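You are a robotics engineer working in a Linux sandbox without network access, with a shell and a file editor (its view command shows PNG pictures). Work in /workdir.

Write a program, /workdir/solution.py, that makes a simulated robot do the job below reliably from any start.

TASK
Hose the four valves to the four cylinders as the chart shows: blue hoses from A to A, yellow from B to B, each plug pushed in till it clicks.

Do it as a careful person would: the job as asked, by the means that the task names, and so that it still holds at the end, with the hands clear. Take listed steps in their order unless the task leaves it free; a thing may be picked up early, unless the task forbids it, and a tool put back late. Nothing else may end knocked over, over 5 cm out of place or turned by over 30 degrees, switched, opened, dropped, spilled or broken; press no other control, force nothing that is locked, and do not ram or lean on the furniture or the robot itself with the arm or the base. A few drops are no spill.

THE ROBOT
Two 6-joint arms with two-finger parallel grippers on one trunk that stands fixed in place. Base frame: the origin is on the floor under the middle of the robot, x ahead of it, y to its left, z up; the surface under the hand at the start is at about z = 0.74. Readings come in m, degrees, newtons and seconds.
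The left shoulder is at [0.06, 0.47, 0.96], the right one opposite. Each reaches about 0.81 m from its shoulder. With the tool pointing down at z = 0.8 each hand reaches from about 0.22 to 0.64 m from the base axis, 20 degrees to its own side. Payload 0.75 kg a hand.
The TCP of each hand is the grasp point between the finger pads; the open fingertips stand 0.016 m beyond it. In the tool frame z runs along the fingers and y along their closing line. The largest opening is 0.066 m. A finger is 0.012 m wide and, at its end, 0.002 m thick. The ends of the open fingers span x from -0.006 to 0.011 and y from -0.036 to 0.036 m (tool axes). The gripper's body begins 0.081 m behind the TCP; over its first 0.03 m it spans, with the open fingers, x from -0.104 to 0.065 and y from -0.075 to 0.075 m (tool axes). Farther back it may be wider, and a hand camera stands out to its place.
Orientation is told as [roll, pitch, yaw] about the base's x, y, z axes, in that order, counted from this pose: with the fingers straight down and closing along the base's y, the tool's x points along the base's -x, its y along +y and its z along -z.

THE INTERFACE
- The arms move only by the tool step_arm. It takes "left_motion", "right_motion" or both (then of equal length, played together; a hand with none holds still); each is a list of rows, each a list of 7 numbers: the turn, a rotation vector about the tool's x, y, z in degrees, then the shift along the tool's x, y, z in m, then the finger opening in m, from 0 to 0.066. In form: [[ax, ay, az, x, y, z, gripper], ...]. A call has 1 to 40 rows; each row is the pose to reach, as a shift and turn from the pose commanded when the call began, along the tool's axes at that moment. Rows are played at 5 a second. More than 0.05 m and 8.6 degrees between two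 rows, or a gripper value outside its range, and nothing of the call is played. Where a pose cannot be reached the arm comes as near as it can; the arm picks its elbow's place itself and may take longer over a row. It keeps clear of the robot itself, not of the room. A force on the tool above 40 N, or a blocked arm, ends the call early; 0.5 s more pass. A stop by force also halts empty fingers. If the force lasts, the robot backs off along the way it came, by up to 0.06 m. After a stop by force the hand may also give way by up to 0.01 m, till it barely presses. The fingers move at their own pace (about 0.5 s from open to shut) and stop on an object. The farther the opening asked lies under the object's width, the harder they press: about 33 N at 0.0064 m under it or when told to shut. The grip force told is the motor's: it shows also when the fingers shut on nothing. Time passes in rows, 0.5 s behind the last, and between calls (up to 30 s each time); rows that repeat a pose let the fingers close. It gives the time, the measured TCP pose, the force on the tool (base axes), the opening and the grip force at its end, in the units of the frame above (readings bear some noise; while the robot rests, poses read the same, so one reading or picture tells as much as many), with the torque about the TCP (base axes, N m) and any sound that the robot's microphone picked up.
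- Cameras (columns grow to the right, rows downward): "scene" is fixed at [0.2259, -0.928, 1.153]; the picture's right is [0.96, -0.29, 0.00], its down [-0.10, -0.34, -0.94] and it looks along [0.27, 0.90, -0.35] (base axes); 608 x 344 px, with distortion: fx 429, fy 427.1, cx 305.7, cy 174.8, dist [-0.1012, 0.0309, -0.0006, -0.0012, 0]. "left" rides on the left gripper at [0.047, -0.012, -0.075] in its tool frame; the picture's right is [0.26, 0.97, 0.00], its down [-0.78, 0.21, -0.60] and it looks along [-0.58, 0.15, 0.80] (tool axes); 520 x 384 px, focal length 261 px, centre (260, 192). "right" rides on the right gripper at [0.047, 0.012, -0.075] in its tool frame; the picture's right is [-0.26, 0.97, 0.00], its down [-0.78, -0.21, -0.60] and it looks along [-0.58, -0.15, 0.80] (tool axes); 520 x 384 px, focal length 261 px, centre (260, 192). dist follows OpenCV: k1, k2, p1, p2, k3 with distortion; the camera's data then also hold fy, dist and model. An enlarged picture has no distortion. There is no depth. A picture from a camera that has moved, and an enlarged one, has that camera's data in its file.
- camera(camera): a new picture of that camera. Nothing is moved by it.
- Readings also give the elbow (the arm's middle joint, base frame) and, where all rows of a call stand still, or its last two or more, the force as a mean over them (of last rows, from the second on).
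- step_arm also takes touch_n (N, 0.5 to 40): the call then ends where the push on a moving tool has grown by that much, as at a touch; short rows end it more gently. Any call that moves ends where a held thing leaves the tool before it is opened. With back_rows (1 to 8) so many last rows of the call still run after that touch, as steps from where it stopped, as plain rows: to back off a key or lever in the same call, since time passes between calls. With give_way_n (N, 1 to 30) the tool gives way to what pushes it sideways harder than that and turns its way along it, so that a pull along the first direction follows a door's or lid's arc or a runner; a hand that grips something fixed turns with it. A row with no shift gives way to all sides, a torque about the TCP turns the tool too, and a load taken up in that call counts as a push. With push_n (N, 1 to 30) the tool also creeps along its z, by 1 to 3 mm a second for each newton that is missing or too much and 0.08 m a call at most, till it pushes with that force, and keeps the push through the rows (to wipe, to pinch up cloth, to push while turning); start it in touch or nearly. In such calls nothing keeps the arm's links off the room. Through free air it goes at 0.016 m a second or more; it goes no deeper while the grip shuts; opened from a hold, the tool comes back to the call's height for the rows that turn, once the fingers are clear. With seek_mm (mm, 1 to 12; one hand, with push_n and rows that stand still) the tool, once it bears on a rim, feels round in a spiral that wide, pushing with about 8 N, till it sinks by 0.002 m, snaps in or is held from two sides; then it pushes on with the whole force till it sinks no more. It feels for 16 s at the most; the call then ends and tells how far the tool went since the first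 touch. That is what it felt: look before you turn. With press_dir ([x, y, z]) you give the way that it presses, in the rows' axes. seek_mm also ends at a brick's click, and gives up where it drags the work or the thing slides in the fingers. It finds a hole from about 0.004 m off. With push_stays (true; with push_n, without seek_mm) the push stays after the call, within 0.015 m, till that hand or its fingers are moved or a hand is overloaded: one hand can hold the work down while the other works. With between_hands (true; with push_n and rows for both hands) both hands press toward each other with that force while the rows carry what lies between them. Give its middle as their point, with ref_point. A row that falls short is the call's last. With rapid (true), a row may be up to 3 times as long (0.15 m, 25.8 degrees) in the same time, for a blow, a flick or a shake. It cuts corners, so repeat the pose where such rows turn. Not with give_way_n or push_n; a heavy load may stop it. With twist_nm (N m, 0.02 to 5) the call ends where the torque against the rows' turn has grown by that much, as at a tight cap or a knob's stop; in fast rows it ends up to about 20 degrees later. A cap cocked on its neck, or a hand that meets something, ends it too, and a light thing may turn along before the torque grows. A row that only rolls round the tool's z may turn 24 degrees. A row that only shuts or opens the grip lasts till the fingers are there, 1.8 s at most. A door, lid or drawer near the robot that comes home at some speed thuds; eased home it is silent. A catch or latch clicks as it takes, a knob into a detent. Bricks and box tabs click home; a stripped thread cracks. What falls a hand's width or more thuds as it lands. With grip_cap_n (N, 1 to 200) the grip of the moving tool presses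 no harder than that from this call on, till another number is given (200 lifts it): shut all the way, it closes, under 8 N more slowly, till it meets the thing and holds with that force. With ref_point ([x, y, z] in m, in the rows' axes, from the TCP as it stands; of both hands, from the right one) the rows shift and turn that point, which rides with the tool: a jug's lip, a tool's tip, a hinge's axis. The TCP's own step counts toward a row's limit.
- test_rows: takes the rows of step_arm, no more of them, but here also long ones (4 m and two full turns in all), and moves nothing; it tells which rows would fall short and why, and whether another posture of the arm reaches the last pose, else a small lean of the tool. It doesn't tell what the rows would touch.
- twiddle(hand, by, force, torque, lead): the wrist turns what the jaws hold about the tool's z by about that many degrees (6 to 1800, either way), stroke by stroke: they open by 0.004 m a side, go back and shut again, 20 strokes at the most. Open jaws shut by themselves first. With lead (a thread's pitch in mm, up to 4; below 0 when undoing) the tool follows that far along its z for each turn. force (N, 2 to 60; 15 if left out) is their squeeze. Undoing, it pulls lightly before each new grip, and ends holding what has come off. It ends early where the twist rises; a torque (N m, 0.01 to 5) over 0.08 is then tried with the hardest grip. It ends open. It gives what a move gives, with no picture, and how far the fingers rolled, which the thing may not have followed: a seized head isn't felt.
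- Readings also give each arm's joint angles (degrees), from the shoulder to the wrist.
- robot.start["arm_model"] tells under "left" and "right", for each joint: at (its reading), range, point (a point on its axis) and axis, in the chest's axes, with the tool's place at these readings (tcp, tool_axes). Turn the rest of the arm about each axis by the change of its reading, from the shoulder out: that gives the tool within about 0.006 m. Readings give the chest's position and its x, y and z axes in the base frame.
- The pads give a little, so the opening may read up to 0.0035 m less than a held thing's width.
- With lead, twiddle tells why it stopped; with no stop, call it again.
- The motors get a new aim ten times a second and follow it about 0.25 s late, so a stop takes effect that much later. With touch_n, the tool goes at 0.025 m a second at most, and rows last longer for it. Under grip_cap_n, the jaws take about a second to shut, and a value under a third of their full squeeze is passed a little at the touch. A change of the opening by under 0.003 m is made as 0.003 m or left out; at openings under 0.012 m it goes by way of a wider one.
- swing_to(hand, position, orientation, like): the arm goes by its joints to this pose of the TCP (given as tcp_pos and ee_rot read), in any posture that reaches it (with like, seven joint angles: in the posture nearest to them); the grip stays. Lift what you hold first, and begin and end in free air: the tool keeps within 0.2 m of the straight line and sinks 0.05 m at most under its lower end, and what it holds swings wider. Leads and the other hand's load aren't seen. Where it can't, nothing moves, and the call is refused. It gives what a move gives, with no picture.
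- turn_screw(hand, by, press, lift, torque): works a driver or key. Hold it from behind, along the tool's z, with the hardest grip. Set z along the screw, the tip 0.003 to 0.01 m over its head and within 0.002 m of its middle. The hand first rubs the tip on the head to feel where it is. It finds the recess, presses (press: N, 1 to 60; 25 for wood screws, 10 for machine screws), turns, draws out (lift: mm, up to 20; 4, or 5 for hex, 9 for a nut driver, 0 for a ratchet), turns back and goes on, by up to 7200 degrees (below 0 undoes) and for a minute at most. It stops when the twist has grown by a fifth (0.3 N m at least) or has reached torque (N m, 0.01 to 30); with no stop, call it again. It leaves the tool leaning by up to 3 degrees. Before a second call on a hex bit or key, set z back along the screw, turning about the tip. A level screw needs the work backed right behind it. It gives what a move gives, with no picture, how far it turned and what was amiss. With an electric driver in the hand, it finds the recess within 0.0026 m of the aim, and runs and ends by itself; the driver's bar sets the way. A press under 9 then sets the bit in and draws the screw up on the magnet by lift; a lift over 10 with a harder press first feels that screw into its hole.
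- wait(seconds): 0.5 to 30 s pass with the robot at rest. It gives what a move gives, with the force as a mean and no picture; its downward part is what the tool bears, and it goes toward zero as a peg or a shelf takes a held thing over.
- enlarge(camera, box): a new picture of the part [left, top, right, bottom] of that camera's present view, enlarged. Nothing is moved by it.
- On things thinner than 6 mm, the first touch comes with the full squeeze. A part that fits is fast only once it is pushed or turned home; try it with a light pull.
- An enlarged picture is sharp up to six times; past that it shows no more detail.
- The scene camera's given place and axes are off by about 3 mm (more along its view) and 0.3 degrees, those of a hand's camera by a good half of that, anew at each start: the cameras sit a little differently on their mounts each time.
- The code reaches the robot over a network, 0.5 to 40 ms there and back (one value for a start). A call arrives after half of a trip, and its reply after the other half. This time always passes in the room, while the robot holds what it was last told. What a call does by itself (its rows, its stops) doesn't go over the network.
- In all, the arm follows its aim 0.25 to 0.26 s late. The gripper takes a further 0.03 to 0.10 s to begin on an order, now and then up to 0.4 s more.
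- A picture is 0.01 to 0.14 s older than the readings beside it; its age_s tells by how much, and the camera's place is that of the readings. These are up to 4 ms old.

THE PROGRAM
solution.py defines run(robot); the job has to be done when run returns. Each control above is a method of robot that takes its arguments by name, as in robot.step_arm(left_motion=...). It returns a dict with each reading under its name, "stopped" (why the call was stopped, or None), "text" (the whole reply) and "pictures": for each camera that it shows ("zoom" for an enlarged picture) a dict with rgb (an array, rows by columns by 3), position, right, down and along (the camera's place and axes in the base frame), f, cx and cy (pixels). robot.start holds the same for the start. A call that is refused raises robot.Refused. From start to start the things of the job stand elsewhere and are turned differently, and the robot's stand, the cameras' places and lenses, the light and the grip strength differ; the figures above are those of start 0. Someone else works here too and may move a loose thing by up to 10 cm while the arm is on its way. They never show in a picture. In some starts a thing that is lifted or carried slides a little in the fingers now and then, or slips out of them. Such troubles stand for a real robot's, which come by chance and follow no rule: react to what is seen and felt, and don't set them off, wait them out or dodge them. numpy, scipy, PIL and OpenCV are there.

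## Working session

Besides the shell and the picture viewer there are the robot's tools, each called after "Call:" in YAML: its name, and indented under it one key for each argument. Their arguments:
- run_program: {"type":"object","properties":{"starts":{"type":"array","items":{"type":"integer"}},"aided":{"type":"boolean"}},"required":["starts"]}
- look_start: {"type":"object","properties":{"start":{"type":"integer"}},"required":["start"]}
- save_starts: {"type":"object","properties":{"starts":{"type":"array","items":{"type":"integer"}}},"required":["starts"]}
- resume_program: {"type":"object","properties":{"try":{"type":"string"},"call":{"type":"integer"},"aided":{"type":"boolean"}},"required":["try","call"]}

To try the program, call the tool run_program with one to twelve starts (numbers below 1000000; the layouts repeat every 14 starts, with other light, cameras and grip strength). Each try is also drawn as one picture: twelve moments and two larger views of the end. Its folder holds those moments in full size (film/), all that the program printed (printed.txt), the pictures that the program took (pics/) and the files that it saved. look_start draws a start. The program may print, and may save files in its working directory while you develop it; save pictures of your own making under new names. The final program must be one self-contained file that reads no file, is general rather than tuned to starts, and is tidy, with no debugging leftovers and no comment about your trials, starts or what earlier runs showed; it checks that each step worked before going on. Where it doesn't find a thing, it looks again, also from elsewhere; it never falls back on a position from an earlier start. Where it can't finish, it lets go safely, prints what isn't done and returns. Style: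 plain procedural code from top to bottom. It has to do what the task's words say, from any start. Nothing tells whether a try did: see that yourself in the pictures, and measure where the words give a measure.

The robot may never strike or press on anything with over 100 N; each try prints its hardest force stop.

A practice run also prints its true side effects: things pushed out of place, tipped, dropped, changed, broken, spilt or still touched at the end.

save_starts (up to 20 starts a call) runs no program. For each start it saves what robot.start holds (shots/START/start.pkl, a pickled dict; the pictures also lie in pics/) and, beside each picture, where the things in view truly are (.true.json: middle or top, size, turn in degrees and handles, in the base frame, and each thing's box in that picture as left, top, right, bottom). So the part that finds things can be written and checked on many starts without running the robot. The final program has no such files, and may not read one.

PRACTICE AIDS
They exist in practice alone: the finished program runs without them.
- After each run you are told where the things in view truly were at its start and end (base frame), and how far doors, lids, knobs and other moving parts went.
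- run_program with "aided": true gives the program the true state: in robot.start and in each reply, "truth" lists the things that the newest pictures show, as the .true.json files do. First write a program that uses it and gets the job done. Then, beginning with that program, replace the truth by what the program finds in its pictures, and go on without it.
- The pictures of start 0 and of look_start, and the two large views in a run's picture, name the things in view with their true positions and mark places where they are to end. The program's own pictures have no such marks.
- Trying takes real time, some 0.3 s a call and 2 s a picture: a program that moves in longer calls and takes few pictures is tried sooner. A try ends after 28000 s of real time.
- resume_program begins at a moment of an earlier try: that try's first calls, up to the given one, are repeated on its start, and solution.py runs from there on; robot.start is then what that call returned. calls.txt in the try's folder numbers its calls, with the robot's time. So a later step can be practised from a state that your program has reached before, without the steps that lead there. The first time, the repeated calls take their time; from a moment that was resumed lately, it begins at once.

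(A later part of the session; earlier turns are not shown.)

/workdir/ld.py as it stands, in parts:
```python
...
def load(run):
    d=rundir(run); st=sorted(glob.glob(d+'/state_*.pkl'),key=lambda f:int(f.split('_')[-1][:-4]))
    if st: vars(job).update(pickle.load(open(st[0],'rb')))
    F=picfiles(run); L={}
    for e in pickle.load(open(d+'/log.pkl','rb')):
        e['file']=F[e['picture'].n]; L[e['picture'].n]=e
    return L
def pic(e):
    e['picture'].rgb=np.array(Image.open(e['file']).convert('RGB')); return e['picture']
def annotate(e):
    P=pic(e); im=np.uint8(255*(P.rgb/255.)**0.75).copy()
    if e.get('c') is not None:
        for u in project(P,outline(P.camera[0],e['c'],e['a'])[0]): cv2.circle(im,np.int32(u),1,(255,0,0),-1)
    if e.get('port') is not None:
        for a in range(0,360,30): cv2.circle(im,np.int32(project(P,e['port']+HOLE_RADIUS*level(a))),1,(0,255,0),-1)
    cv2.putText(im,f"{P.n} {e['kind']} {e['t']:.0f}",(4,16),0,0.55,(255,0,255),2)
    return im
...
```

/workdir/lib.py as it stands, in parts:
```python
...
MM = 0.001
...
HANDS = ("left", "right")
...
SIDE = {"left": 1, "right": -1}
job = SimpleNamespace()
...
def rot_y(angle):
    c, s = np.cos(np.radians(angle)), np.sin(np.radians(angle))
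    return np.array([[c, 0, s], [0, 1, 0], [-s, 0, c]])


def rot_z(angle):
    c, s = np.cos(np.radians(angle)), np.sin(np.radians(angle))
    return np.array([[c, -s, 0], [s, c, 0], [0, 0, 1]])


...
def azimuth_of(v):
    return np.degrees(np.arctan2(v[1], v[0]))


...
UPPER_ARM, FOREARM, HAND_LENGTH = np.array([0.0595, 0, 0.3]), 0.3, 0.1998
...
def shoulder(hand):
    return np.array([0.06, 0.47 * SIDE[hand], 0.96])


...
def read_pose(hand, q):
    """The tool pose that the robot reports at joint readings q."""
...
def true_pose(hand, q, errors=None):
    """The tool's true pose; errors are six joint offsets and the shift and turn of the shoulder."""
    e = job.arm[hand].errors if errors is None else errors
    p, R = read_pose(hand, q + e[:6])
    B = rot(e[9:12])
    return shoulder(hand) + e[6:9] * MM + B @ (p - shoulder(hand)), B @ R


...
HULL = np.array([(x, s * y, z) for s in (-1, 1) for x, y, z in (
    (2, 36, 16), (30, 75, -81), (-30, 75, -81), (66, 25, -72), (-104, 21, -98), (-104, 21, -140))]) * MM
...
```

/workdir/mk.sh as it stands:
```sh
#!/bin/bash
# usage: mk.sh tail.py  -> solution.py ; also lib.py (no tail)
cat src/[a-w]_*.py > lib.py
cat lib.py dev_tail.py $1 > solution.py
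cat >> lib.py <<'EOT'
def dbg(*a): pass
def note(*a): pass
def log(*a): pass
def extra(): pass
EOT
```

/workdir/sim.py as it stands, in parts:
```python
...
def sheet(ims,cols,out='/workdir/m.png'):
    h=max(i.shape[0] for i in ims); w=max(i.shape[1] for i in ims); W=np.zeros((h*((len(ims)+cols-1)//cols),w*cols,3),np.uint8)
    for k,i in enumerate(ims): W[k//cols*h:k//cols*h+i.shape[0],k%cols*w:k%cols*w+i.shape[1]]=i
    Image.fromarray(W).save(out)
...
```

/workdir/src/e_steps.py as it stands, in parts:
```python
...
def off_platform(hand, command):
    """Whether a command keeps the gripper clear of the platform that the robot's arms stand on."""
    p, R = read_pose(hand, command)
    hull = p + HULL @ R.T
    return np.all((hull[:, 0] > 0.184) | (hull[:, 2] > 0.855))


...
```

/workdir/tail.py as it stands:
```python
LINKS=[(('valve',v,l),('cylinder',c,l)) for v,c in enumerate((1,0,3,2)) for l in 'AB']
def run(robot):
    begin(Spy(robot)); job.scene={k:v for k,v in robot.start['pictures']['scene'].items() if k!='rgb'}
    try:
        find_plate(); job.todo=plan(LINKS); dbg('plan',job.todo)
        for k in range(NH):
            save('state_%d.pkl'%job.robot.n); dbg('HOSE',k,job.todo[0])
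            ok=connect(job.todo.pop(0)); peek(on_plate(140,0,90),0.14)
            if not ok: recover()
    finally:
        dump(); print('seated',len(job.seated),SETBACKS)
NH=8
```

View /workdir/m.png

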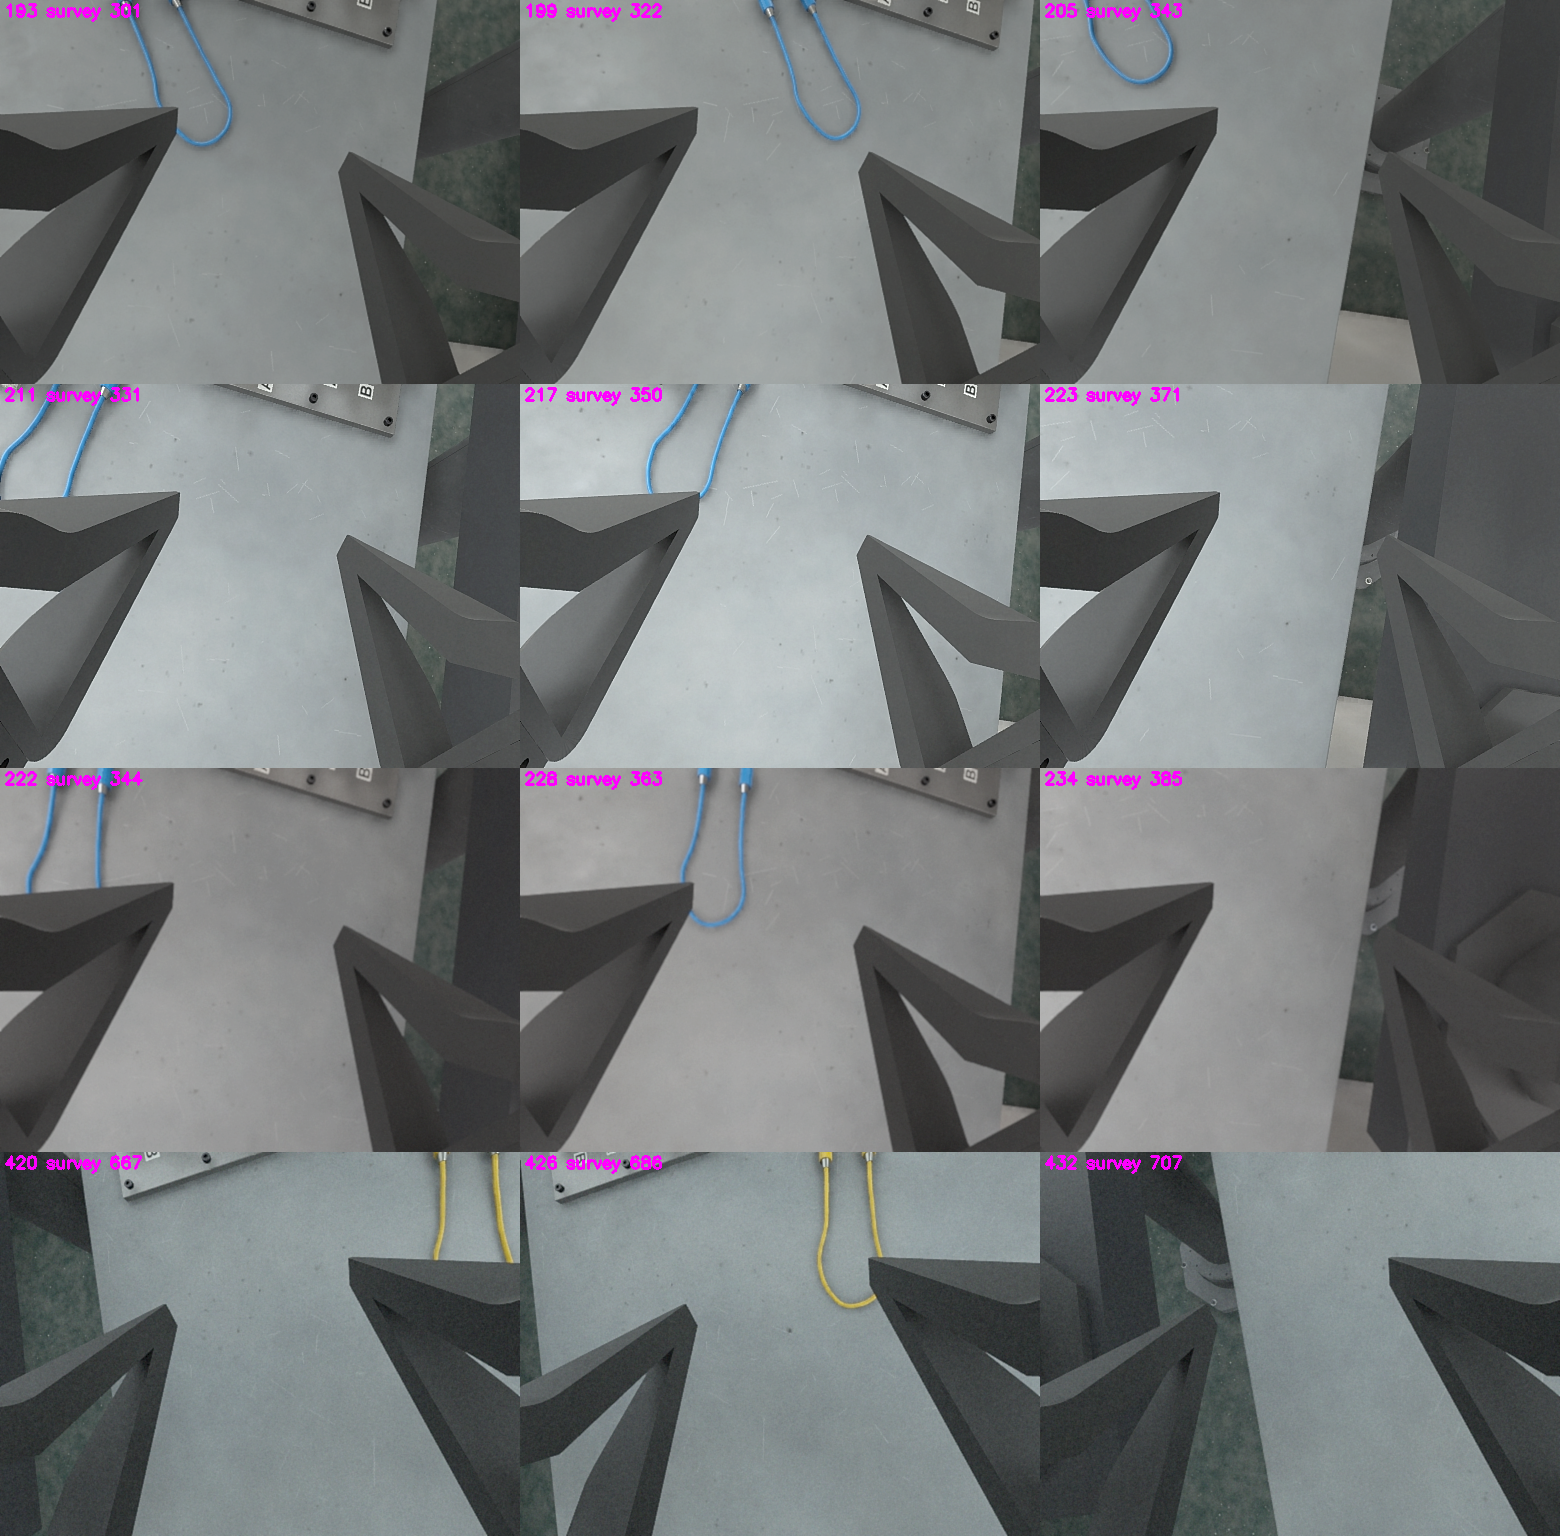

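```bash
cd /workdir && grep -n -m2 -B22 'SETBACK' runs/020_start29/dev.log | cut -c1-330 | tail -28; echo; grep -m3 -B12 'SETBACK' runs/020_start33/dev.log | cut -c1-200; echo; grep -m1 -B8 -A6 'SETBACK' runs/020_start36/dev.log | cut -c1-200;  grep -m1 -B3 'SETBACK' runs/020_start32/dev.log | cut -c1-400; grep -m1 -B3 'SETBACK' runs/020_start37/dev.log | cut -c1-200
```

```text
49-92 150.3   plug [0.397 0.311 0.747] -112 0.56 0.46 0.26
50-92 150.3   plug [0.43  0.174 0.747] -74 0.7 0.86 0.99
51-92 150.3   plug [0.467 0.174 0.747] -76 0.7 0.85 1.0
52-92 150.3   plug [0.543 0.179 0.747] -71 0.63 0.86 1.0
53-92 150.3   plug [0.581 0.198 0.747] -65 0.58 0.92 1.0
54-94 154.5 pick left (1, 48, 0, 0) 0.86 0.78 [-0.3 -1.2 -1.1] [-0.1017 -0.9946 -0.0194]
55-96 157.6 at plug [ 1.3 -0.1  1. ]
56-97 159.0 closed left 0.0115 ('slant 47', array([ 0.5,  0. , -0. ]))
57-101 170.5 held left 0.93 [-0.8 -0.5  0.8] [ 0.4  0.  -0.4] 0.0113
58-102 170.5 upright right 0.8 0.82 [0.3746 0.0685 0.9294] [ 0.0333 -0.0255 -0.9991]
59-104 171.7 upright right 0.86 0.8 [0.3745 0.0609 0.9294] [ 0.0537 -0.025  -0.9982]
60-106 172.7 upright right 0.86 0.77 [0.3745 0.0597 0.9295] [ 0.0546 -0.0229 -0.9982]
61-106 172.7 hangs [ 4. 10. 10.]
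62-108 175.3 upright right 0.84 0.8 [0.3744 0.06   0.9301] [ 0.0277 -0.0237 -0.9993]
63-108 175.3   off [30.  -0.5 -1.9]
64-110 176.9 upright right 0.78 0.85 [0.3726 0.0632 0.9304] [ 0.0191 -0.0182 -0.9997]
65-110 176.9   off [2.5 3.  0.1]
66-112 177.9 upright right 0.84 0.8 [0.3716 0.0616 0.9303] [ 0.0184 -0.0187 -0.9997]
67-112 177.9   off [-0.9  2.2 -0.7]
68-113 179.3 closed right 0.0113 ('slant 49', array([2.9, 0. , 0.8]))
69-114 179.3 held right 0.9 [ 1.1  0.  -0.4] [-0.3  1.8  0.3] 0.0113
70-116 189.2 TEXT ['stopped in row 14 (right hand): the force on the tool passed its limit at 41 N (the readings are from after the stop); the commanded pose is now the measured one']
71:116 189.2 SETBACK stopped in row 14 (right hand): the force on the tool passed its limit at 41 N (the readings are from after the stop); the commanded pose is now the measured one
72-120 191.9 TEXT ['stopped in row 4 (right hand): the force on the tool passed its limit at 49 N (the readings are from after the stop); the commanded pose is now the measured one']
73:120 191.9 SETBACK stopped in row 4 (right hand): the force on the tool passed its limit at 49 N (the readings are from after the stop); the commanded pose is now the measured one

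128 198.9 push 14 [ 1.2 -0.6 -6.7] [-9.  3. 21.] [-0.  -0.1 -0.2 -0.1  0.2 -0.1] 
129 200.2 push 20 [ 1.1 -0.8 -7.7] [-5.  3. 21.] [-0.  -0.  -0.1  0.5 -0.1 -0.3] 
130 201.3 push 25 [  0.4  -0.5 -11.5] [-2.  4. 23.] [ 0.1  0.3 -0.1  0.5 -0.4 -0.3] snap
134 206.5 upright right 0.9 0.76 [ 0.5258 -0.1186  0.8052] [-0.0268 -0.0317 -0.9991]
134 206.5 SEAT ('cylinder', 3, 'A') snap [ 1.1  1.6 10.1] [ 1.4  1.5 10.3]
137 210.4 HOSE 2 (('left', ('cylinder', 2, 'A'), 48), ('right', ('valve', 3, 'A'), 48))
139 214.7   plug [0.552 0.22  0.747] -41 0.73 0.81 0.99
139 214.7   plug [0.568 0.242 0.747] -12 0.78 0.88 1.0
139 214.7   plug [0.658 0.232 0.747] -105 0.77 0.78 1.0
139 214.7   plug [0.7   0.221 0.747] -104 0.7 0.78 1.0
141 218.3 pick left (1, 48, -10, 0) 0.87 0.77 [ 1.1 -1.9 -0.8] [ 0.758  -0.6517 -0.0257]
143 221.4 at plug [ 2.6 -2.3  5.7]
143 221.4 SETBACK the fingers don't get down to the plug
--
165 270.3 upright right 0.87 0.85 [0.4316 0.045  0.9438] [-0.0274  0.0329 -0.9991]
167 271.4 upright right 0.89 0.84 [0.431  0.0364 0.9435] [-0.0185  0.0292 -0.9994]
169 272.4 upright right 0.89 0.84 [0.4308 0.034  0.9434] [-0.0168  0.0214 -0.9996]
169 272.4 hangs [ 13. -16.  23.]
171 274.6 upright right 0.91 0.92 [0.431  0.0346 0.9436] [-0.0148  0.0196 -0.9997]
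171 274.6   off [31.4  0.6 -0.6]
173 276.2 upright right 0.68 0.92 [0.4331 0.0522 0.9428] [-0.0254 -0.0687 -0.9973]
173 276.2   off [18.6  1.5 -2.1]
175 277.5 upright right 0.61 0.89 [0.4378 0.0735 0.9415] [-0.0264 -0.0379 -0.9989]
175 277.5   off [22.7 -1.3 -2.2]
177 278.9 upright right 0.63 0.91 [0.4463 0.0936 0.9409] [-0.0544 -0.0294 -0.9981]
177 278.9   off [22.3 -4.6 -2.6]
178 280.3 SETBACK the plug keeps out of the fingers
184 291.2 held left 0.85 [-0.1  0.1 -0.2] [-0.  -0.1  0. ] 0.0115
185 291.2 upright right 0.89 0.95 [0.4308 0.0311 0.935 ] [-0.0329 -0.0016 -0.9995]
187 292.3 upright right 0.92 0.82 [0.4309 0.0309 0.935 ] [-0.027  -0.0015 -0.9996]
187 292.3 hangs [ 13. -19.  15.]
189 294.4 upright right 0.95 0.92 [0.4306 0.0309 0.9357] [-0.0288  0.0067 -0.9996]
189 294.4   off [29.6  1.3 -0.5]
191 296.0 upright right 0.71 0.86 [0.432  0.0445 0.9348] [-0.0314 -0.0571 -0.9979]
191 296.0   off [13.8  0.7 -2.1]
193 297.2 upright right 0.69 0.89 [0.4339 0.0612 0.9341] [-0.0341 -0.0456 -0.9984]
193 297.2   off [16.6  0.7 -1.5]
195 298.6 upright right 0.66 0.91 [0.436  0.0795 0.9354] [-0.0345 -0.0353 -0.9988]
195 298.6   off [18.9  2.  -0.2]
196 300.0 SETBACK the plug keeps out of the fingers

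341 531.7 upright left 0.91 0.74 [ 0.3923 -0.0993  0.9319] [ 0.1145 -0.1514 -0.9818]
341 531.7   off [29.6  0.7 -2. ]
343 533.3 upright left 0.77 0.76 [ 0.3912 -0.1079  0.9345] [ 0.1024 -0.1942 -0.9756]
343 533.3   off [ 8.1 -2.7  1.7]
345 534.5 upright left 0.77 0.78 [ 0.3886 -0.116   0.9363] [ 0.0929 -0.2332 -0.968 ]
345 534.5   off [ 7.5 -3.1  1.8]
347 535.6 upright left 0.91 0.84 [ 0.3848 -0.1172  0.937 ] [ 0.057  -0.1677 -0.9842]
347 535.6   off [ 1.  -4.3  0.6]
348 536.6 SETBACK the plug keeps out of the fingers
354 546.9 held right 0.75 [-0.1  0.1 -0.3] [-0.3 -0.1  0.4] 0.011
355 546.9 upright left 0.94 0.97 [ 0.3746 -0.0558  0.927 ] [ 0.0228  0.0654 -0.9976]
357 548.4 upright left 0.98 0.95 [ 0.3741 -0.0546  0.9273] [ 0.0284  0.0698 -0.9972]
357 548.4 hangs [ 4. -5.  7.]
359 550.8 upright left 0.96 0.85 [ 0.3745 -0.0546  0.9279] [ 0.0406  0.0217 -0.9989]
359 550.8   off [29.3  0.5 -0.4]
38 69.2 at plug [-0.  -1.   2.8]
39 70.5 closed left 0.0112 ('slant 46', array([-2.1,  0. , -1. ]))
40 72.5 TEXT ['stopped in row 5 (left hand): the held thing left the tool; the commanded pose is now the measured one']
40 72.5 SETBACK stopped in row 5 (left hand): the held thing left the tool; the commanded pose is now the measured one
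34 60.4   plug [0.577 0.26  0.747] 95 0.5 0.72 0.0
36 66.0 pick left (1, 48, 0, 0) 0.87 0.84 [-0.9 -0.5 -1.1] [-0.0733 -0.9971 -0.0204]
38 69.2 at plug [ 6.1 -0.8  1.3]
38 69.2 SETBACK the fingers don't get down to the plug
```

```bash
cd /workdir && python3 - <<'E'
from ld import *
ims=[]
L=load('020_start29'); print([(n,e['kind'],round(e['t'])) for n,e in L.items() if 140<e['t']<200])
for n,e in L.items():
    if e['kind']=='peek' and 140<e['t']<193: ims.append(annotate(e))
L=load('020_start33'); print([(n,e['kind'],round(e['t'])) for n,e in L.items() if 210<e['t']<285])
for n,e in L.items():
    if (e['kind'] in('peek','pick') and 215<e['t']<285) or n in (171,173,177): ims.append(annotate(e))
L=load('020_start36')
for n in (341,345): ims.append(annotate(L[n]))
sheet([cv2.resize(i,None,fx=.7,fy=.7,interpolation=cv2.INTER_AREA) for i in ims],4)
E
```

```text
[(87, 'upright', 141), (90, 'peek', 146), (92, 'survey', 150), (94, 'pick', 154), (101, 'held', 170), (102, 'upright', 170), (104, 'upright', 172), (106, 'upright', 173), (108, 'upright', 175), (110, 'upright', 177), (112, 'upright', 178), (114, 'held', 179), (117, 'peek', 189), (121, 'peek', 192), (125, 'peek', 195), (129, 'peek', 197)]
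[(137, 'peek', 210), (139, 'survey', 215), (141, 'pick', 218), (144, 'peek', 221), (153, 'survey', 238), (156, 'pick', 249), (164, 'held', 270), (165, 'upright', 270), (167, 'upright', 271), (169, 'upright', 272), (171, 'upright', 275), (173, 'upright', 276), (175, 'upright', 278), (177, 'upright', 279), (179, 'peek', 280)]
```

View /workdir/m.png

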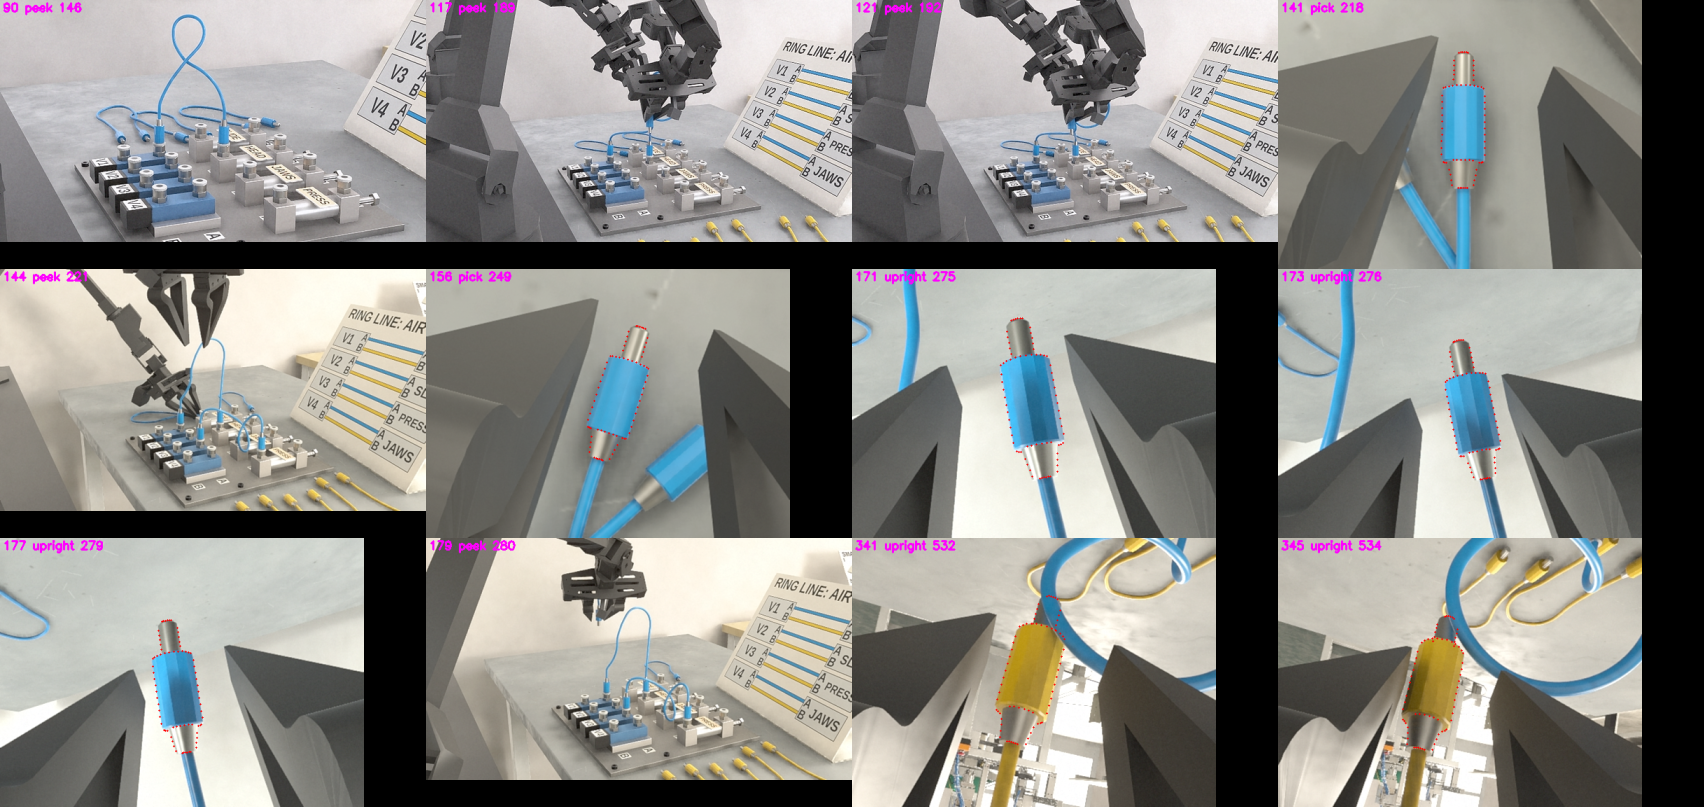

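```bash
cd /workdir && grep -E 'SEAT.*(8\.9|12\. )' runs/020_start29/dev.log | cut -c1-120; grep -E 'SETBACK|held left' runs/020_start33/dev.log | sed -n '8,200p' | grep -n -m1 -B4 "isn't" | cut -c1-140; python3 - <<'E'
from ld import *
ims=[]
L=load('020_start29')
ims+=[annotate(min((e for e in L.values() if e['kind']=='upright' and e['picture'].n>n),key=lambda e:e['t'])) for n in (383,490)]
L=load('020_start31'); ims.append(annotate(L[406])); ims.append(annotate(L[407]))
L=load('020_start37'); ims+=[annotate(e) for e in L.values() if 60<e['t']<70]
L=load('020_start32'); ims+=[annotate(e) for e in L.values() if 60<e['t']<73]
L=load('020_start33'); ims+=[annotate(e) for e in L.values() if 775<e['t']<785]
ims.append(annotate(L[164]))
sheet([cv2.resize(i,None,fx=.7,fy=.7,interpolation=cv2.INTER_AREA) for i in ims],4)
E
ls runs/020_start33/film
```

```text
399 547.9 SEAT ('cylinder', 0, 'B') snap [2.4 1.6 8.9] [2.6 2.  9.4]
505 706.4 SEAT ('valve', 3, 'B') snap [-0.1  0.2 12. ] [-0.   0.3 12.2]
48-613 747.7 SETBACK the plug keeps out of the fingers
49-619 758.4 held left 0.87 [-0.2 -0.6 -0.1] [ 0. -0. -0.] 0.0115
50-631 767.1 SETBACK the plug keeps out of the fingers
51-640 779.8 held left 0.38 [ 1.4  0.2 -1.2] [-3.2  1.5  3.8] 0.0115
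52:640 779.8 SETBACK the plug isn't where it should be in the fingers
00_0s.png
01_38s.png
02_98s.png
03_142s.png
04_226s.png
05_328s.png
06_504s.png
07_698s.png
08_866s.png
09_1012s.png
10_1247s.png
11_1399s.png
```

View /workdir/m.png

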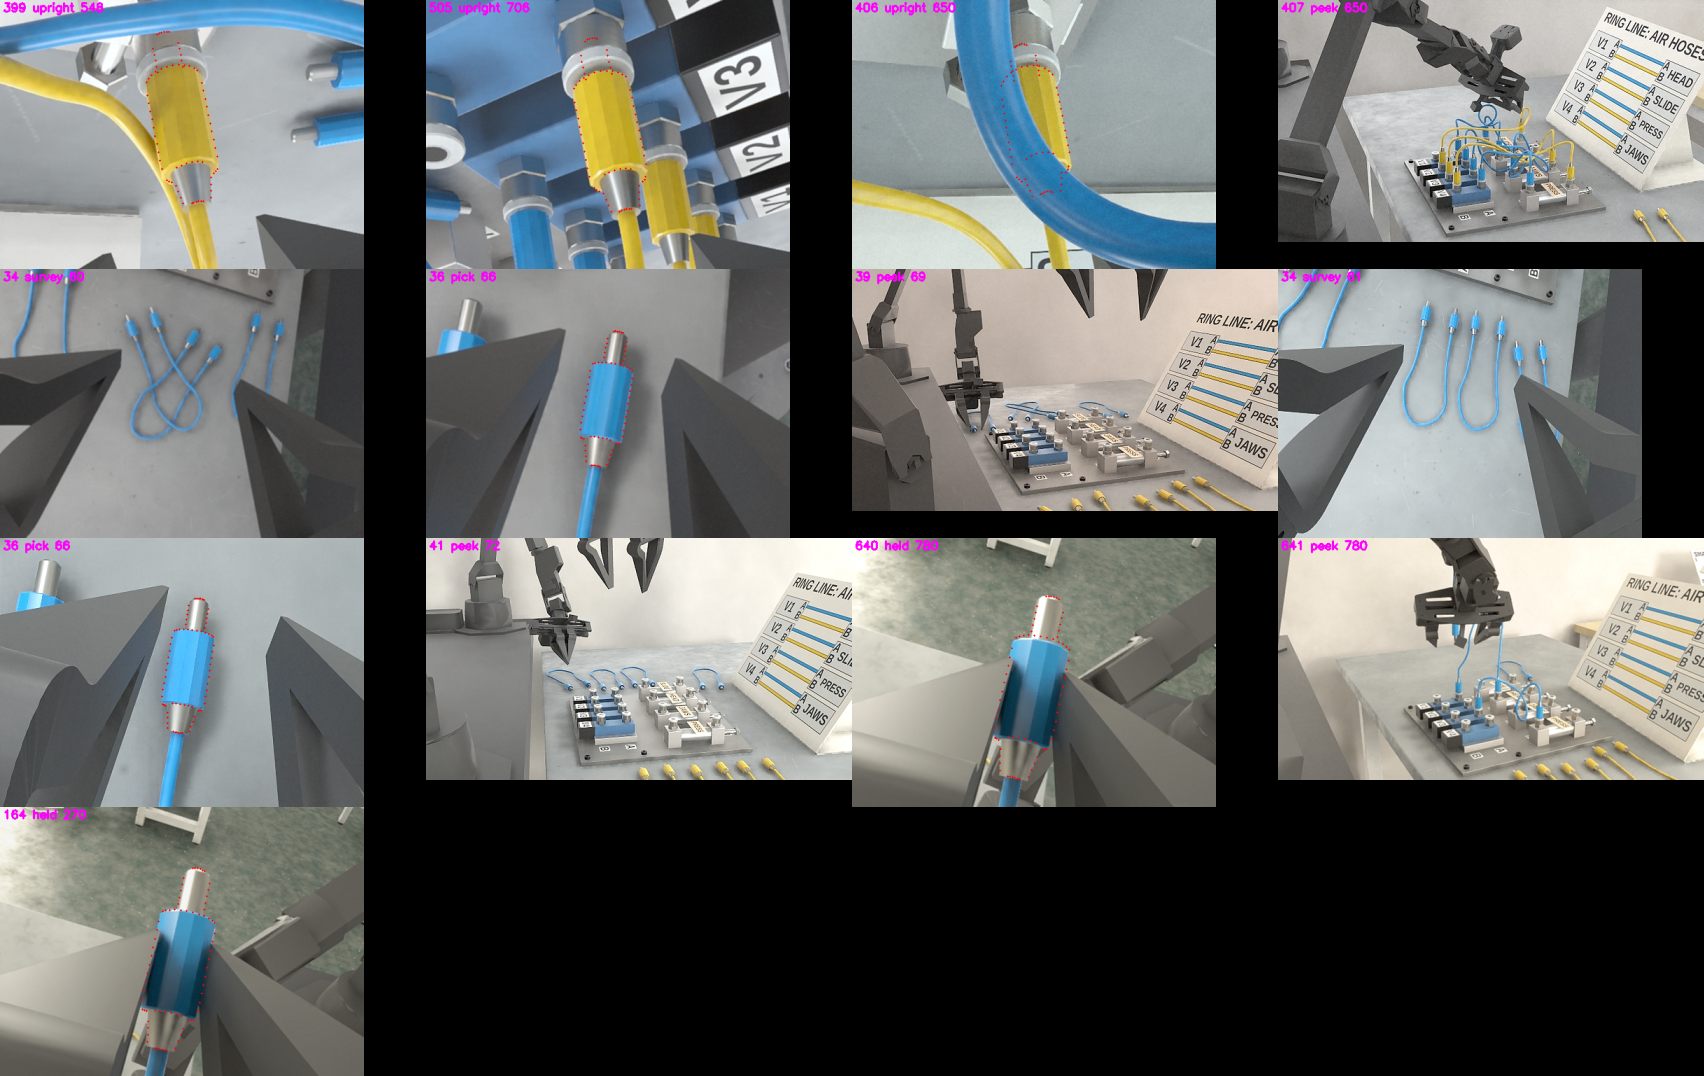

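View /workdir/runs/020_start33/film.png

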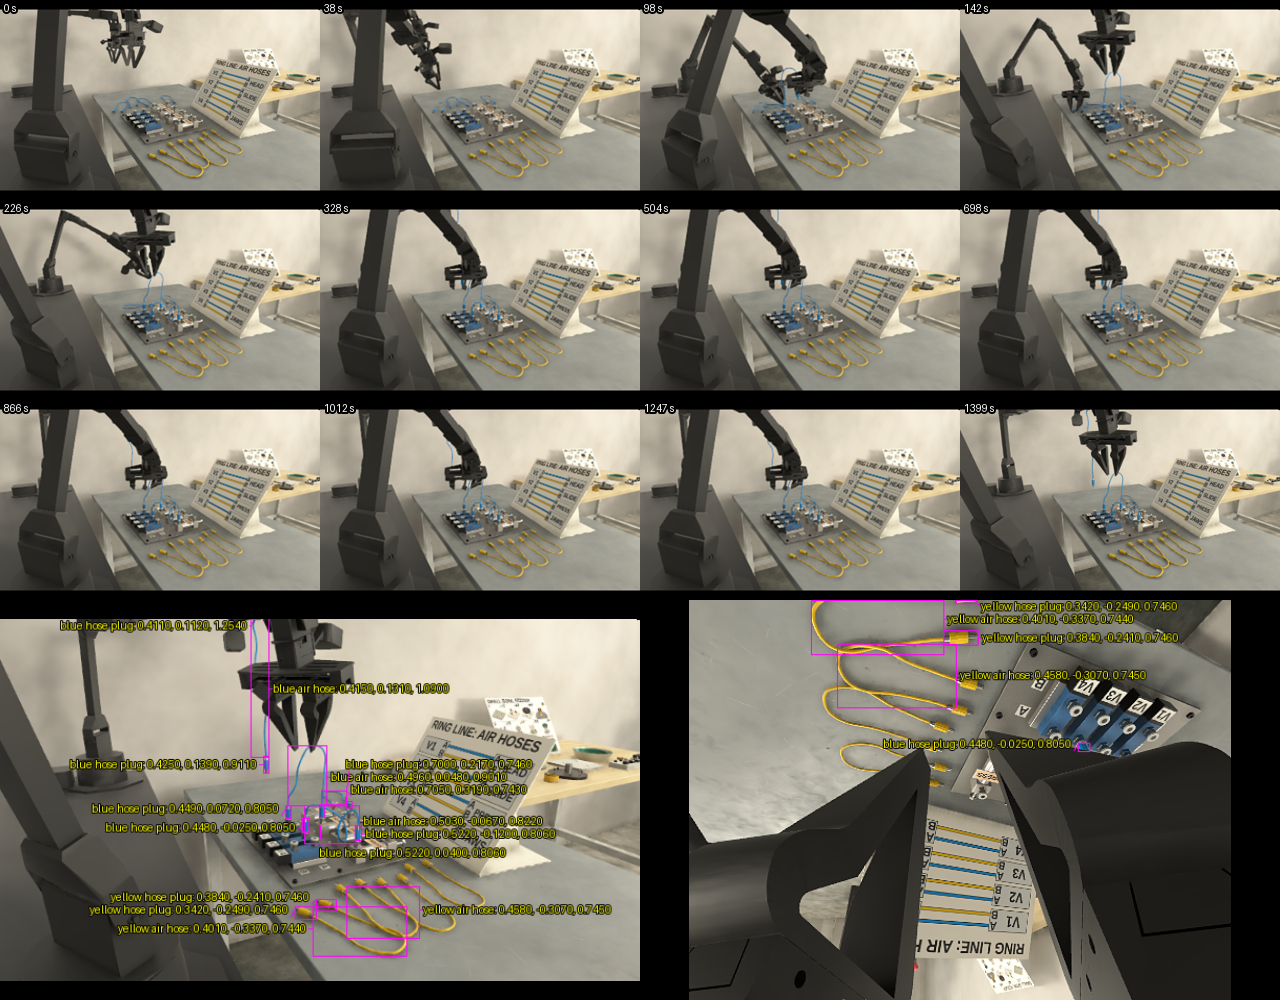

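```bash
cd /workdir && ls runs/020_start30 | head -30; python3 - <<'E'
import glob,re,numpy as np
for d in sorted(glob.glob('runs/019*')+glob.glob('runs/020*')):
    for l in open(d+'/dev.log'):
        w=l.split()
        if len(w)>2 and w[2]=='held':
            A=[np.array(list(map(float,x.split()))) for x in re.findall(r'\[([-\d\s.,e]+)\]',l)]
            if (np.abs(A[0]).max()>2.2 or np.abs(A[1]).max()>5 or float(w[4])<0.6) and not (d.endswith('33') and float(w[1])>700): print(d[5:],l.strip())
E
grep -h 'hangs' runs/020*/dev.log | awk '{print $4,$5,$6,$7}' | tr -d '[]' | tr '\n' ';' | cut -c1-1500
```

```text
calls.txt
dev.log
film
film.png
log.pkl
notes.pkl
pics
printed.txt
solution.py
state_154.pkl
state_211.pkl
state_264.pkl
state_319.pkl
state_32.pkl
state_372.pkl
state_423.pkl
state_95.pkl
019_start27 54 89.4 held right 0.93 [ 0.4 -0.2 -1.8] [-4.1 -0.   5.5] 0.0112
019_start27 59 101.8 held left 0.84 [0.3 2.3 0.8] [ 0.7 -0.5 -0.8] 0.0114
020_start28 795 1799.5 held right 0.9 [1.2 0.3 2.9] [-4.6  0.7  5.3] 0.0109
020_start29 226 277.0 held right 0.92 [ 0.6  0.1 -2.1] [ 5.7 -1.4 -7.7] 0.0108
020_start29 386 532.0 held right 0.58 [-0.2 -0.8 -0.6] [ 0.2  0.6 -0.2] 0.0115
020_start31 325 525.7 held left 0.86 [-0.1 -0.9 -1.2] [-4.   0.7  5.2] 0.0112
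020_start32 644 1546.0 held left 0.89 [ 0.8 -0.2 -2.7] [-3.2 -1.2  4.1] 0.0109
020_start36 150 240.8 held left 0.9 [-2.8 -0.4  3.4] [ 13.7   1.  -25. ] 0.0107
020_start40 56 90.7 held right 0.97 [ 1.4 -0.1 -2.6] [-4.8 -1.8  6.4] 0.0109
 2. 10. 9.; 3. 9. 10.;8. 2. 9. ; 3. -11. 13.; 5. -12. 14.; 3. -13. 10.;-3. -5. 18. ;-8. 8. 9. ; 4. 10. 10.;6. 7. 9. ; 4. -6. 10.; 4. -12. 10.; 3. -2. 11.; 3. -10. 9.; 6. 8. 11.; 6. 8. 12.; 8. 8. 10.; 7. 9. 13.; 4. -10. 9.; 0. -3. 10.; 3. -2. 8.; 6. -10. 9.; 3. 9. 10.; 3. 9. 10.; 18. -23. 8.; 7. 6. 11.; 5. -10. 9.; 5. -8. 9.; 6. -1. 9.; 3. 10. 10.;-10. 8. 10. ; 5. 9. 10.; 8. -9. 4.; 5. -10. 8.; 6. -7. 6.; 9. -7. 6.;-6. 3. 11. ; 6. -0. 9.; 13. -16. 23.; 13. -19. 15.; 13. -19. 14.; 13. -19. 13.; 13. -19. 14.; 14. -19. 12.; 13. -19. 13.; 14. -19. 11.; 13. -19. 13.; 14. -19. 13.; 14. -18. 11.; 14. -18. 12.; 13. -19. 13.; 13. -19. 14.; 14. -19. 13.; 13. -20. 14.; 14. -19. 14.; 14. -19. 11.; 14. -19. 12.; 14. -18. 16.; 14. -18. 13.; 14. -18. 14.; 14. -18. 12.; 14. -19. 12.; 15. -18. 10.; 15. -17. 13.; 3. 6. 10.; 3. 5. 11.; 6. -24. -6.; 6. 25. 13.;8. 6. 8. ; 5. -9. 10.; 22. -50. 12.; 4. -5. 7.; 2. -2. 10.; 3. -6. 9.;-7. -1. 9. ; 3. 10. 9.; 5. 10. 9.; 3. -9. 6.; 3. -9. 4.; 5. -11. 9.; 4. -9. 9.; 5. 12. 10.; -7. -21. 15.; 5. 10. 9.; 7. 10. 11.; 7. 8. 10.; 4. -6. 8.; 4. -10. 9.; 4. -13. 11.; 1. -5. 11.;
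```

```bash
cd /workdir && python3 - <<'E'
from ld import *
L=load('020_start37')
N=pickle.load(open('runs/020_start37/notes.pkl','rb'))
print(job.arm['left'].errors.round(1))
for k,t,a,st,heard,n in N:
    if k=='play' and 35<=n<=38:
        q=st['left'][0]; c=a[0]['left']
        out=[]
        for p,R in (read_pose('left',c),read_pose('left',q),true_pose('left',q)):
            h=p+HULL@R.T; i=np.argmin(h[:,0]); out.append(h[i].round(3))
        print(n,t,q.round(1),(c-q).round(1),st['left'][1],out)
E
grep -B12 -m1 'SETBACK' runs/020_start37/dev.log | cut -c1-120 | head -12; grep 'HOSE 1' runs/020_start29/dev.log
```

```text
[ 1.6 -0.5 -0.1 -4.4 -0.6  4.9 -0.  -2.5 -0.4  0.6  0.5 -0.   1.4  0.2  0.9 -0.  -0.1 -0. ]
35 66.0 [ 16.4  15.4 150.6  91.4  42.1  15.7] [ 0.3 -0.5  0.  -0.   0.1 -0. ] [0.0, 1.8, 4.1] [array([0.183, 0.31 , 0.875]), array([0.184, 0.311, 0.874]), array([0.175, 0.308, 0.874])]
37 67.8 [ 17.   21.5 150.9 101.8  41.9   5.6] [ 0.5  0.1 -0.4 -0.3  0.2 -0.4] [1.0, 3.1, 5.5] [array([0.183, 0.306, 0.85 ]), array([0.183, 0.307, 0.851]), array([0.174, 0.304, 0.851])]
38 69.2 [ 17.1  26.9 149.8 106.8  42.5  -0.9] [ 0.6  0.  -0.  -0.6  0.2 -0.3] [-1.2, 3.5, 10.6] [array([0.182, 0.307, 0.831]), array([0.185, 0.307, 0.831]), array([0.175, 0.304, 0.832])]
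32 54.7 HOSE 0 (('left', ('cylinder', 0, 'A'), 48), ('right', ('valve', 1, 'A'), 48))
34 60.4   plug [0.243 0.257 0.747] -96 0.75 0.85 1.0
34 60.4   plug [0.287 0.254 0.747] -96 0.72 0.81 1.0
34 60.4   plug [0.348 0.325 0.747] -114 0.81 0.86 1.0
34 60.4   plug [0.371 0.392 0.747] -44 0.37 0.34 0.49
34 60.4   plug [0.386 0.31  0.747] -110 0.84 0.89 1.0
34 60.4   plug [0.405 0.359 0.747] 104 0.4 0.21 0.0
34 60.4   plug [0.446 0.297 0.747] -59 0.82 0.84 1.0
34 60.4   plug [0.476 0.319 0.747] -56 0.82 0.81 1.0
34 60.4   plug [0.577 0.26  0.747] 95 0.5 0.72 0.0
36 66.0 pick left (1, 48, 0, 0) 0.87 0.84 [-0.9 -0.5 -1.1] [-0.0733 -0.9971 -0.0204]
38 69.2 at plug [ 6.1 -0.8  1.3]
90 145.7 HOSE 1 (('left', ('cylinder', 2, 'A'), 48), ('right', ('valve', 3, 'A'), 48))
```

```bash
cd /workdir && python3 - <<'E'
from ld import *
L=load('020_start37'); im=pic(L[39]).rgb; L2=load('020_start29'); im2=pic(L2[117]).rgb
g=lambda i:np.uint8(255*(i/255.)**0.6)
sheet([cv2.resize(g(im[60:300,40:320]),None,fx=2.5,fy=2.5,interpolation=cv2.INTER_CUBIC),cv2.resize(g(im2[0:240,170:450]),None,fx=2.5,fy=2.5,interpolation=cv2.INTER_CUBIC)],2)
E
```

```text
(no output)
```

View /workdir/m.png

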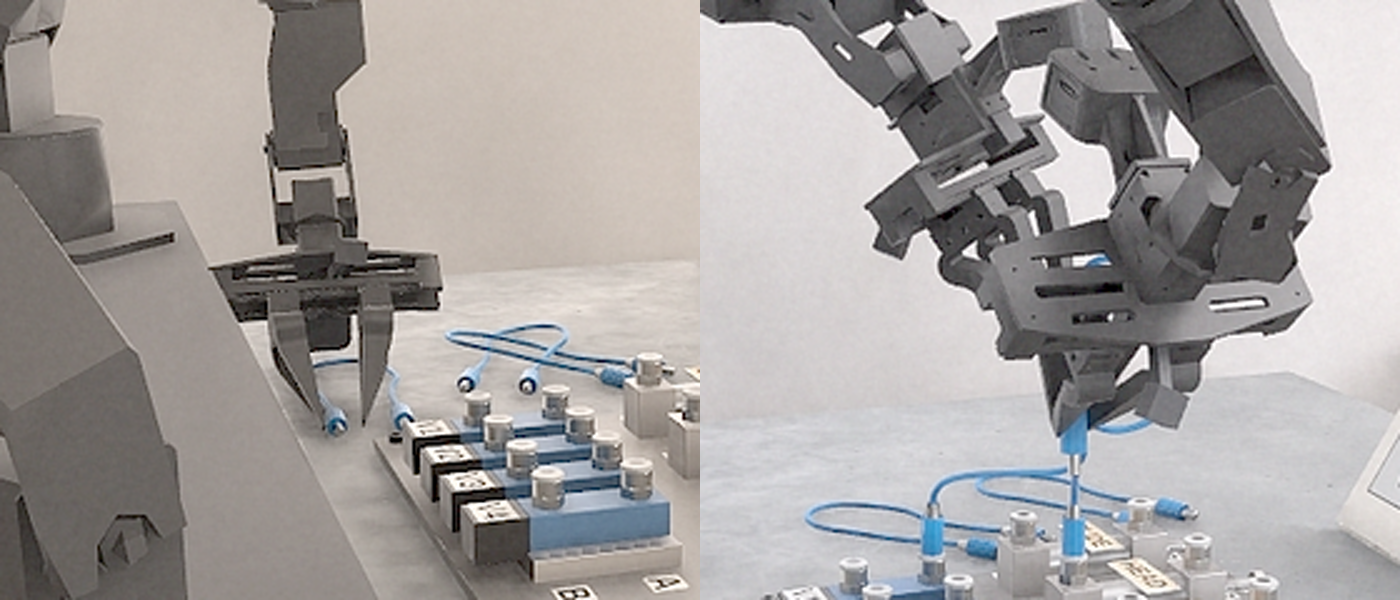

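```bash
cd /workdir && cp -r src src_020 && python3 - <<'E'
s=open('src/e_steps.py').read()
s=s.replace('''    p, R = read_pose(hand, command)
    hull = p + HULL @ R.T
    return np.all((hull[:, 0] > 0.184) | (hull[:, 2] > 0.855))
''','''    hull = np.vstack([p + HULL @ R.T for p, R in (read_pose(hand, command), true_pose(hand, command))])
    return np.all((hull[:, 0] > 0.184) | (hull[:, 2] > 0.855))


def arm_balls(hand, q):
    """Middles and radii of balls that cover a gripper, its wrist and its forearm."""
    balls = np.array([(2, 0, 0, 20), (2, 0, -45, 38), (52, -14 * SIDE[hand], -86, 24), (-82, 0, -119, 34),
                      (-45, 0, -115, 28), (0, 0, -150, 40)] + [(0, y, -105, 34) for y in (-50, 0, 50)]) * MM
    p, R = true_pose(hand, q)
    elbow = shoulder(hand) + rot_z(-SIDE[hand] * q[0]) @ rot_y(q[1]) @ UPPER_ARM
    return (np.r_[p + balls[:, :3] @ R.T, np.linspace(p - HAND_LENGTH * R[:, 2], elbow, 7)],
            np.r_[balls[:, 3], np.full(7, 0.042)])


def arms_gap(postures):
    (a, a_radii), (b, b_radii) = (arm_balls(hand, postures[hand]) for hand in HANDS)
    return (np.linalg.norm(a[:, None] - b, axis=2) - a_radii[:, None] - b_radii).min()
''')
open('src/e_steps.py','w').write(s)
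E
./mk.sh tail.py; python3 - <<'E'
from ld import *
for d in sorted(glob.glob('runs/020*')):
    L=load(d); N=pickle.load(open(d+'/notes.pkl','rb'))
    G=[(round(arms_gap({h:st[h][0] for h in HANDS})*1000),n) for k,t,a,st,heard,n in N if k=='play']
    print(d[5:],sorted(G)[:14])
E
```

```text
020_start28 [(91, 11), (111, 807), (114, 811), (114, 812), (114, 813), (114, 814), (116, 815), (116, 816), (117, 808), (117, 810), (117, 817), (117, 820), (118, 818), (118, 819)]
020_start29 [(27, 197), (28, 193), (29, 185), (29, 189), (29, 201), (30, 181), (32, 177), (34, 173), (35, 169), (37, 165), (38, 140), (38, 144), (38, 148), (38, 152)]
020_start30 [(117, 447), (118, 179), (118, 183), (118, 184), (119, 185), (119, 186), (120, 189), (121, 187), (121, 188), (122, 175), (122, 178), (122, 182), (122, 190), (122, 191)]
020_start31 [(97, 15), (110, 119), (114, 213), (117, 214), (119, 120), (119, 217), (119, 218), (119, 219), (119, 221), (119, 222), (119, 223), (119, 224), (120, 122), (120, 123)]
020_start32 [(80, 11), (119, 701), (120, 647), (120, 752), (121, 696), (121, 698), (121, 702), (122, 747), (122, 749), (122, 799), (123, 182), (123, 643), (123, 646), (123, 797)]
020_start33 [(100, 178), (100, 180), (110, 176), (111, 358), (111, 360), (112, 214), (112, 216), (112, 232), (112, 234), (112, 250), (112, 252), (112, 306), (113, 196), (113, 198)]
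020_start36 [(84, 348), (84, 350), (85, 346), (91, 344), (97, 342), (99, 7), (112, 235), (113, 340), (115, 236), (118, 420), (119, 238), (120, 111), (120, 181), (121, 234)]
020_start37 [(105, 69), (106, 30), (108, 70), (108, 73), (109, 72), (109, 74), (109, 75), (109, 76), (109, 77), (110, 78), (116, 68), (121, 772), (122, 833), (122, 835)]
020_start40 [(91, 15), (97, 82), (98, 79), (99, 78), (99, 81), (99, 83), (99, 84), (100, 86), (100, 87), (101, 85), (114, 77), (114, 458), (116, 459), (118, 88)]
```

```bash
cd /workdir && python3 - <<'E'
from ld import *
d='runs/020_start29'
L=load(d); N=pickle.load(open(d+'/notes.pkl','rb'))
for k,t,a,st,heard,n in N:
    if k=='play' and 113<=n<=128:
        print(n,t,round(arms_gap({h:st[h][0] for h in HANDS})*1000))
        for h in HANDS:
            p,R=true_pose(h,st[h][0]); print('   ',h,p.round(3),'az',round(azimuth_of(R[:,2])),st[h][0].round(0),a[0].get(h,np.zeros(1)).round(0),st[h][1],st[h][2])
E
```

```text
113 179.3 120
    left [0.371 0.017 1.272] az -85 [ 42.   9.  67.  58.  51. 121.] [0.] [-3.2, 3.9, -1.2] [0.1, 0.08, -0.13]
    right [0.373 0.058 0.943] az 80 [ 54.  30.  83.  40.  29. -55.] [ 54.  29.  82.  41.  29. -56.] [-6.3, -10.8, -0.6] [-0.04, 0.03, 0.11]
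115 185.9 129
    left [0.375 0.215 1.   ] az -89 [ 19.  -0. 115.  54.  59. -99.] [ 18.  -0. 115.  55.  60. -99.] [0.8, -1.9, 3.6] [-0.08, 0.21, 0.1]
    right [0.373 0.058 0.944] az 80 [ 54.  30.  83.  40.  29. -55.] [0.] [-4.9, -7.1, 1.1] [-0.04, -0.02, 0.11]
116 189.2 67
    left [ 0.407 -0.015  0.933] az -39 [ 58.  30.  78. -18.  39.  20.] [ 63.  39.  66. -38.  34.  52.] [8.0, -13.5, -3.1] [-0.11, -0.09, 0.04]
    right [ 0.372 -0.128  0.912] az 98 [  32.   17.  109.   57.   50. -103.] [  13.   13.  113.   58.   58. -115.] [-1.3, 7.4, 0.0] [0.1, 0.11, 0.14]
120 191.9 58
    left [ 0.411 -0.04   0.926] az -36 [ 60.  34.  74. -25.  38.  31.] [ 63.  39.  66. -38.  34.  52.] [7.5, -13.1, -1.9] [-0.12, -0.07, -0.01]
    right [ 0.364 -0.13   0.909] az 100 [  31.   17.  111.   60.   51. -109.] [  13.   13.  113.   58.   58. -115.] [-0.3, 8.6, 0.4] [0.32, 0.02, 0.22]
124 194.7 50
    left [ 0.412 -0.055  0.921] az -35 [ 61.  37.  71. -29.  37.  38.] [ 63.  39.  66. -38.  34.  52.] [7.0, -15.1, -3.6] [-0.16, -0.06, -0.03]
    right [ 0.361 -0.13   0.909] az 101 [  31.   18.  111.   62.   52. -112.] [  13.   13.  113.   58.   58. -115.] [-0.6, 10.2, -0.5] [0.32, 0.1, 0.19]
128 197.4 44
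    left [ 0.413 -0.064  0.921] az -35 [ 62.  38.  70. -32.  36.  43.] [ 63.  39.  66. -38.  34.  52.] [6.3, -13.8, -2.0] [-0.12, -0.07, -0.01]
    right [ 0.36  -0.131  0.908] az 100 [  31.   18.  112.   64.   52. -114.] [  13.   13.  113.   58.   58. -115.] [0.4, 10.1, -0.6] [0.22, -0.04, 0.28]
```

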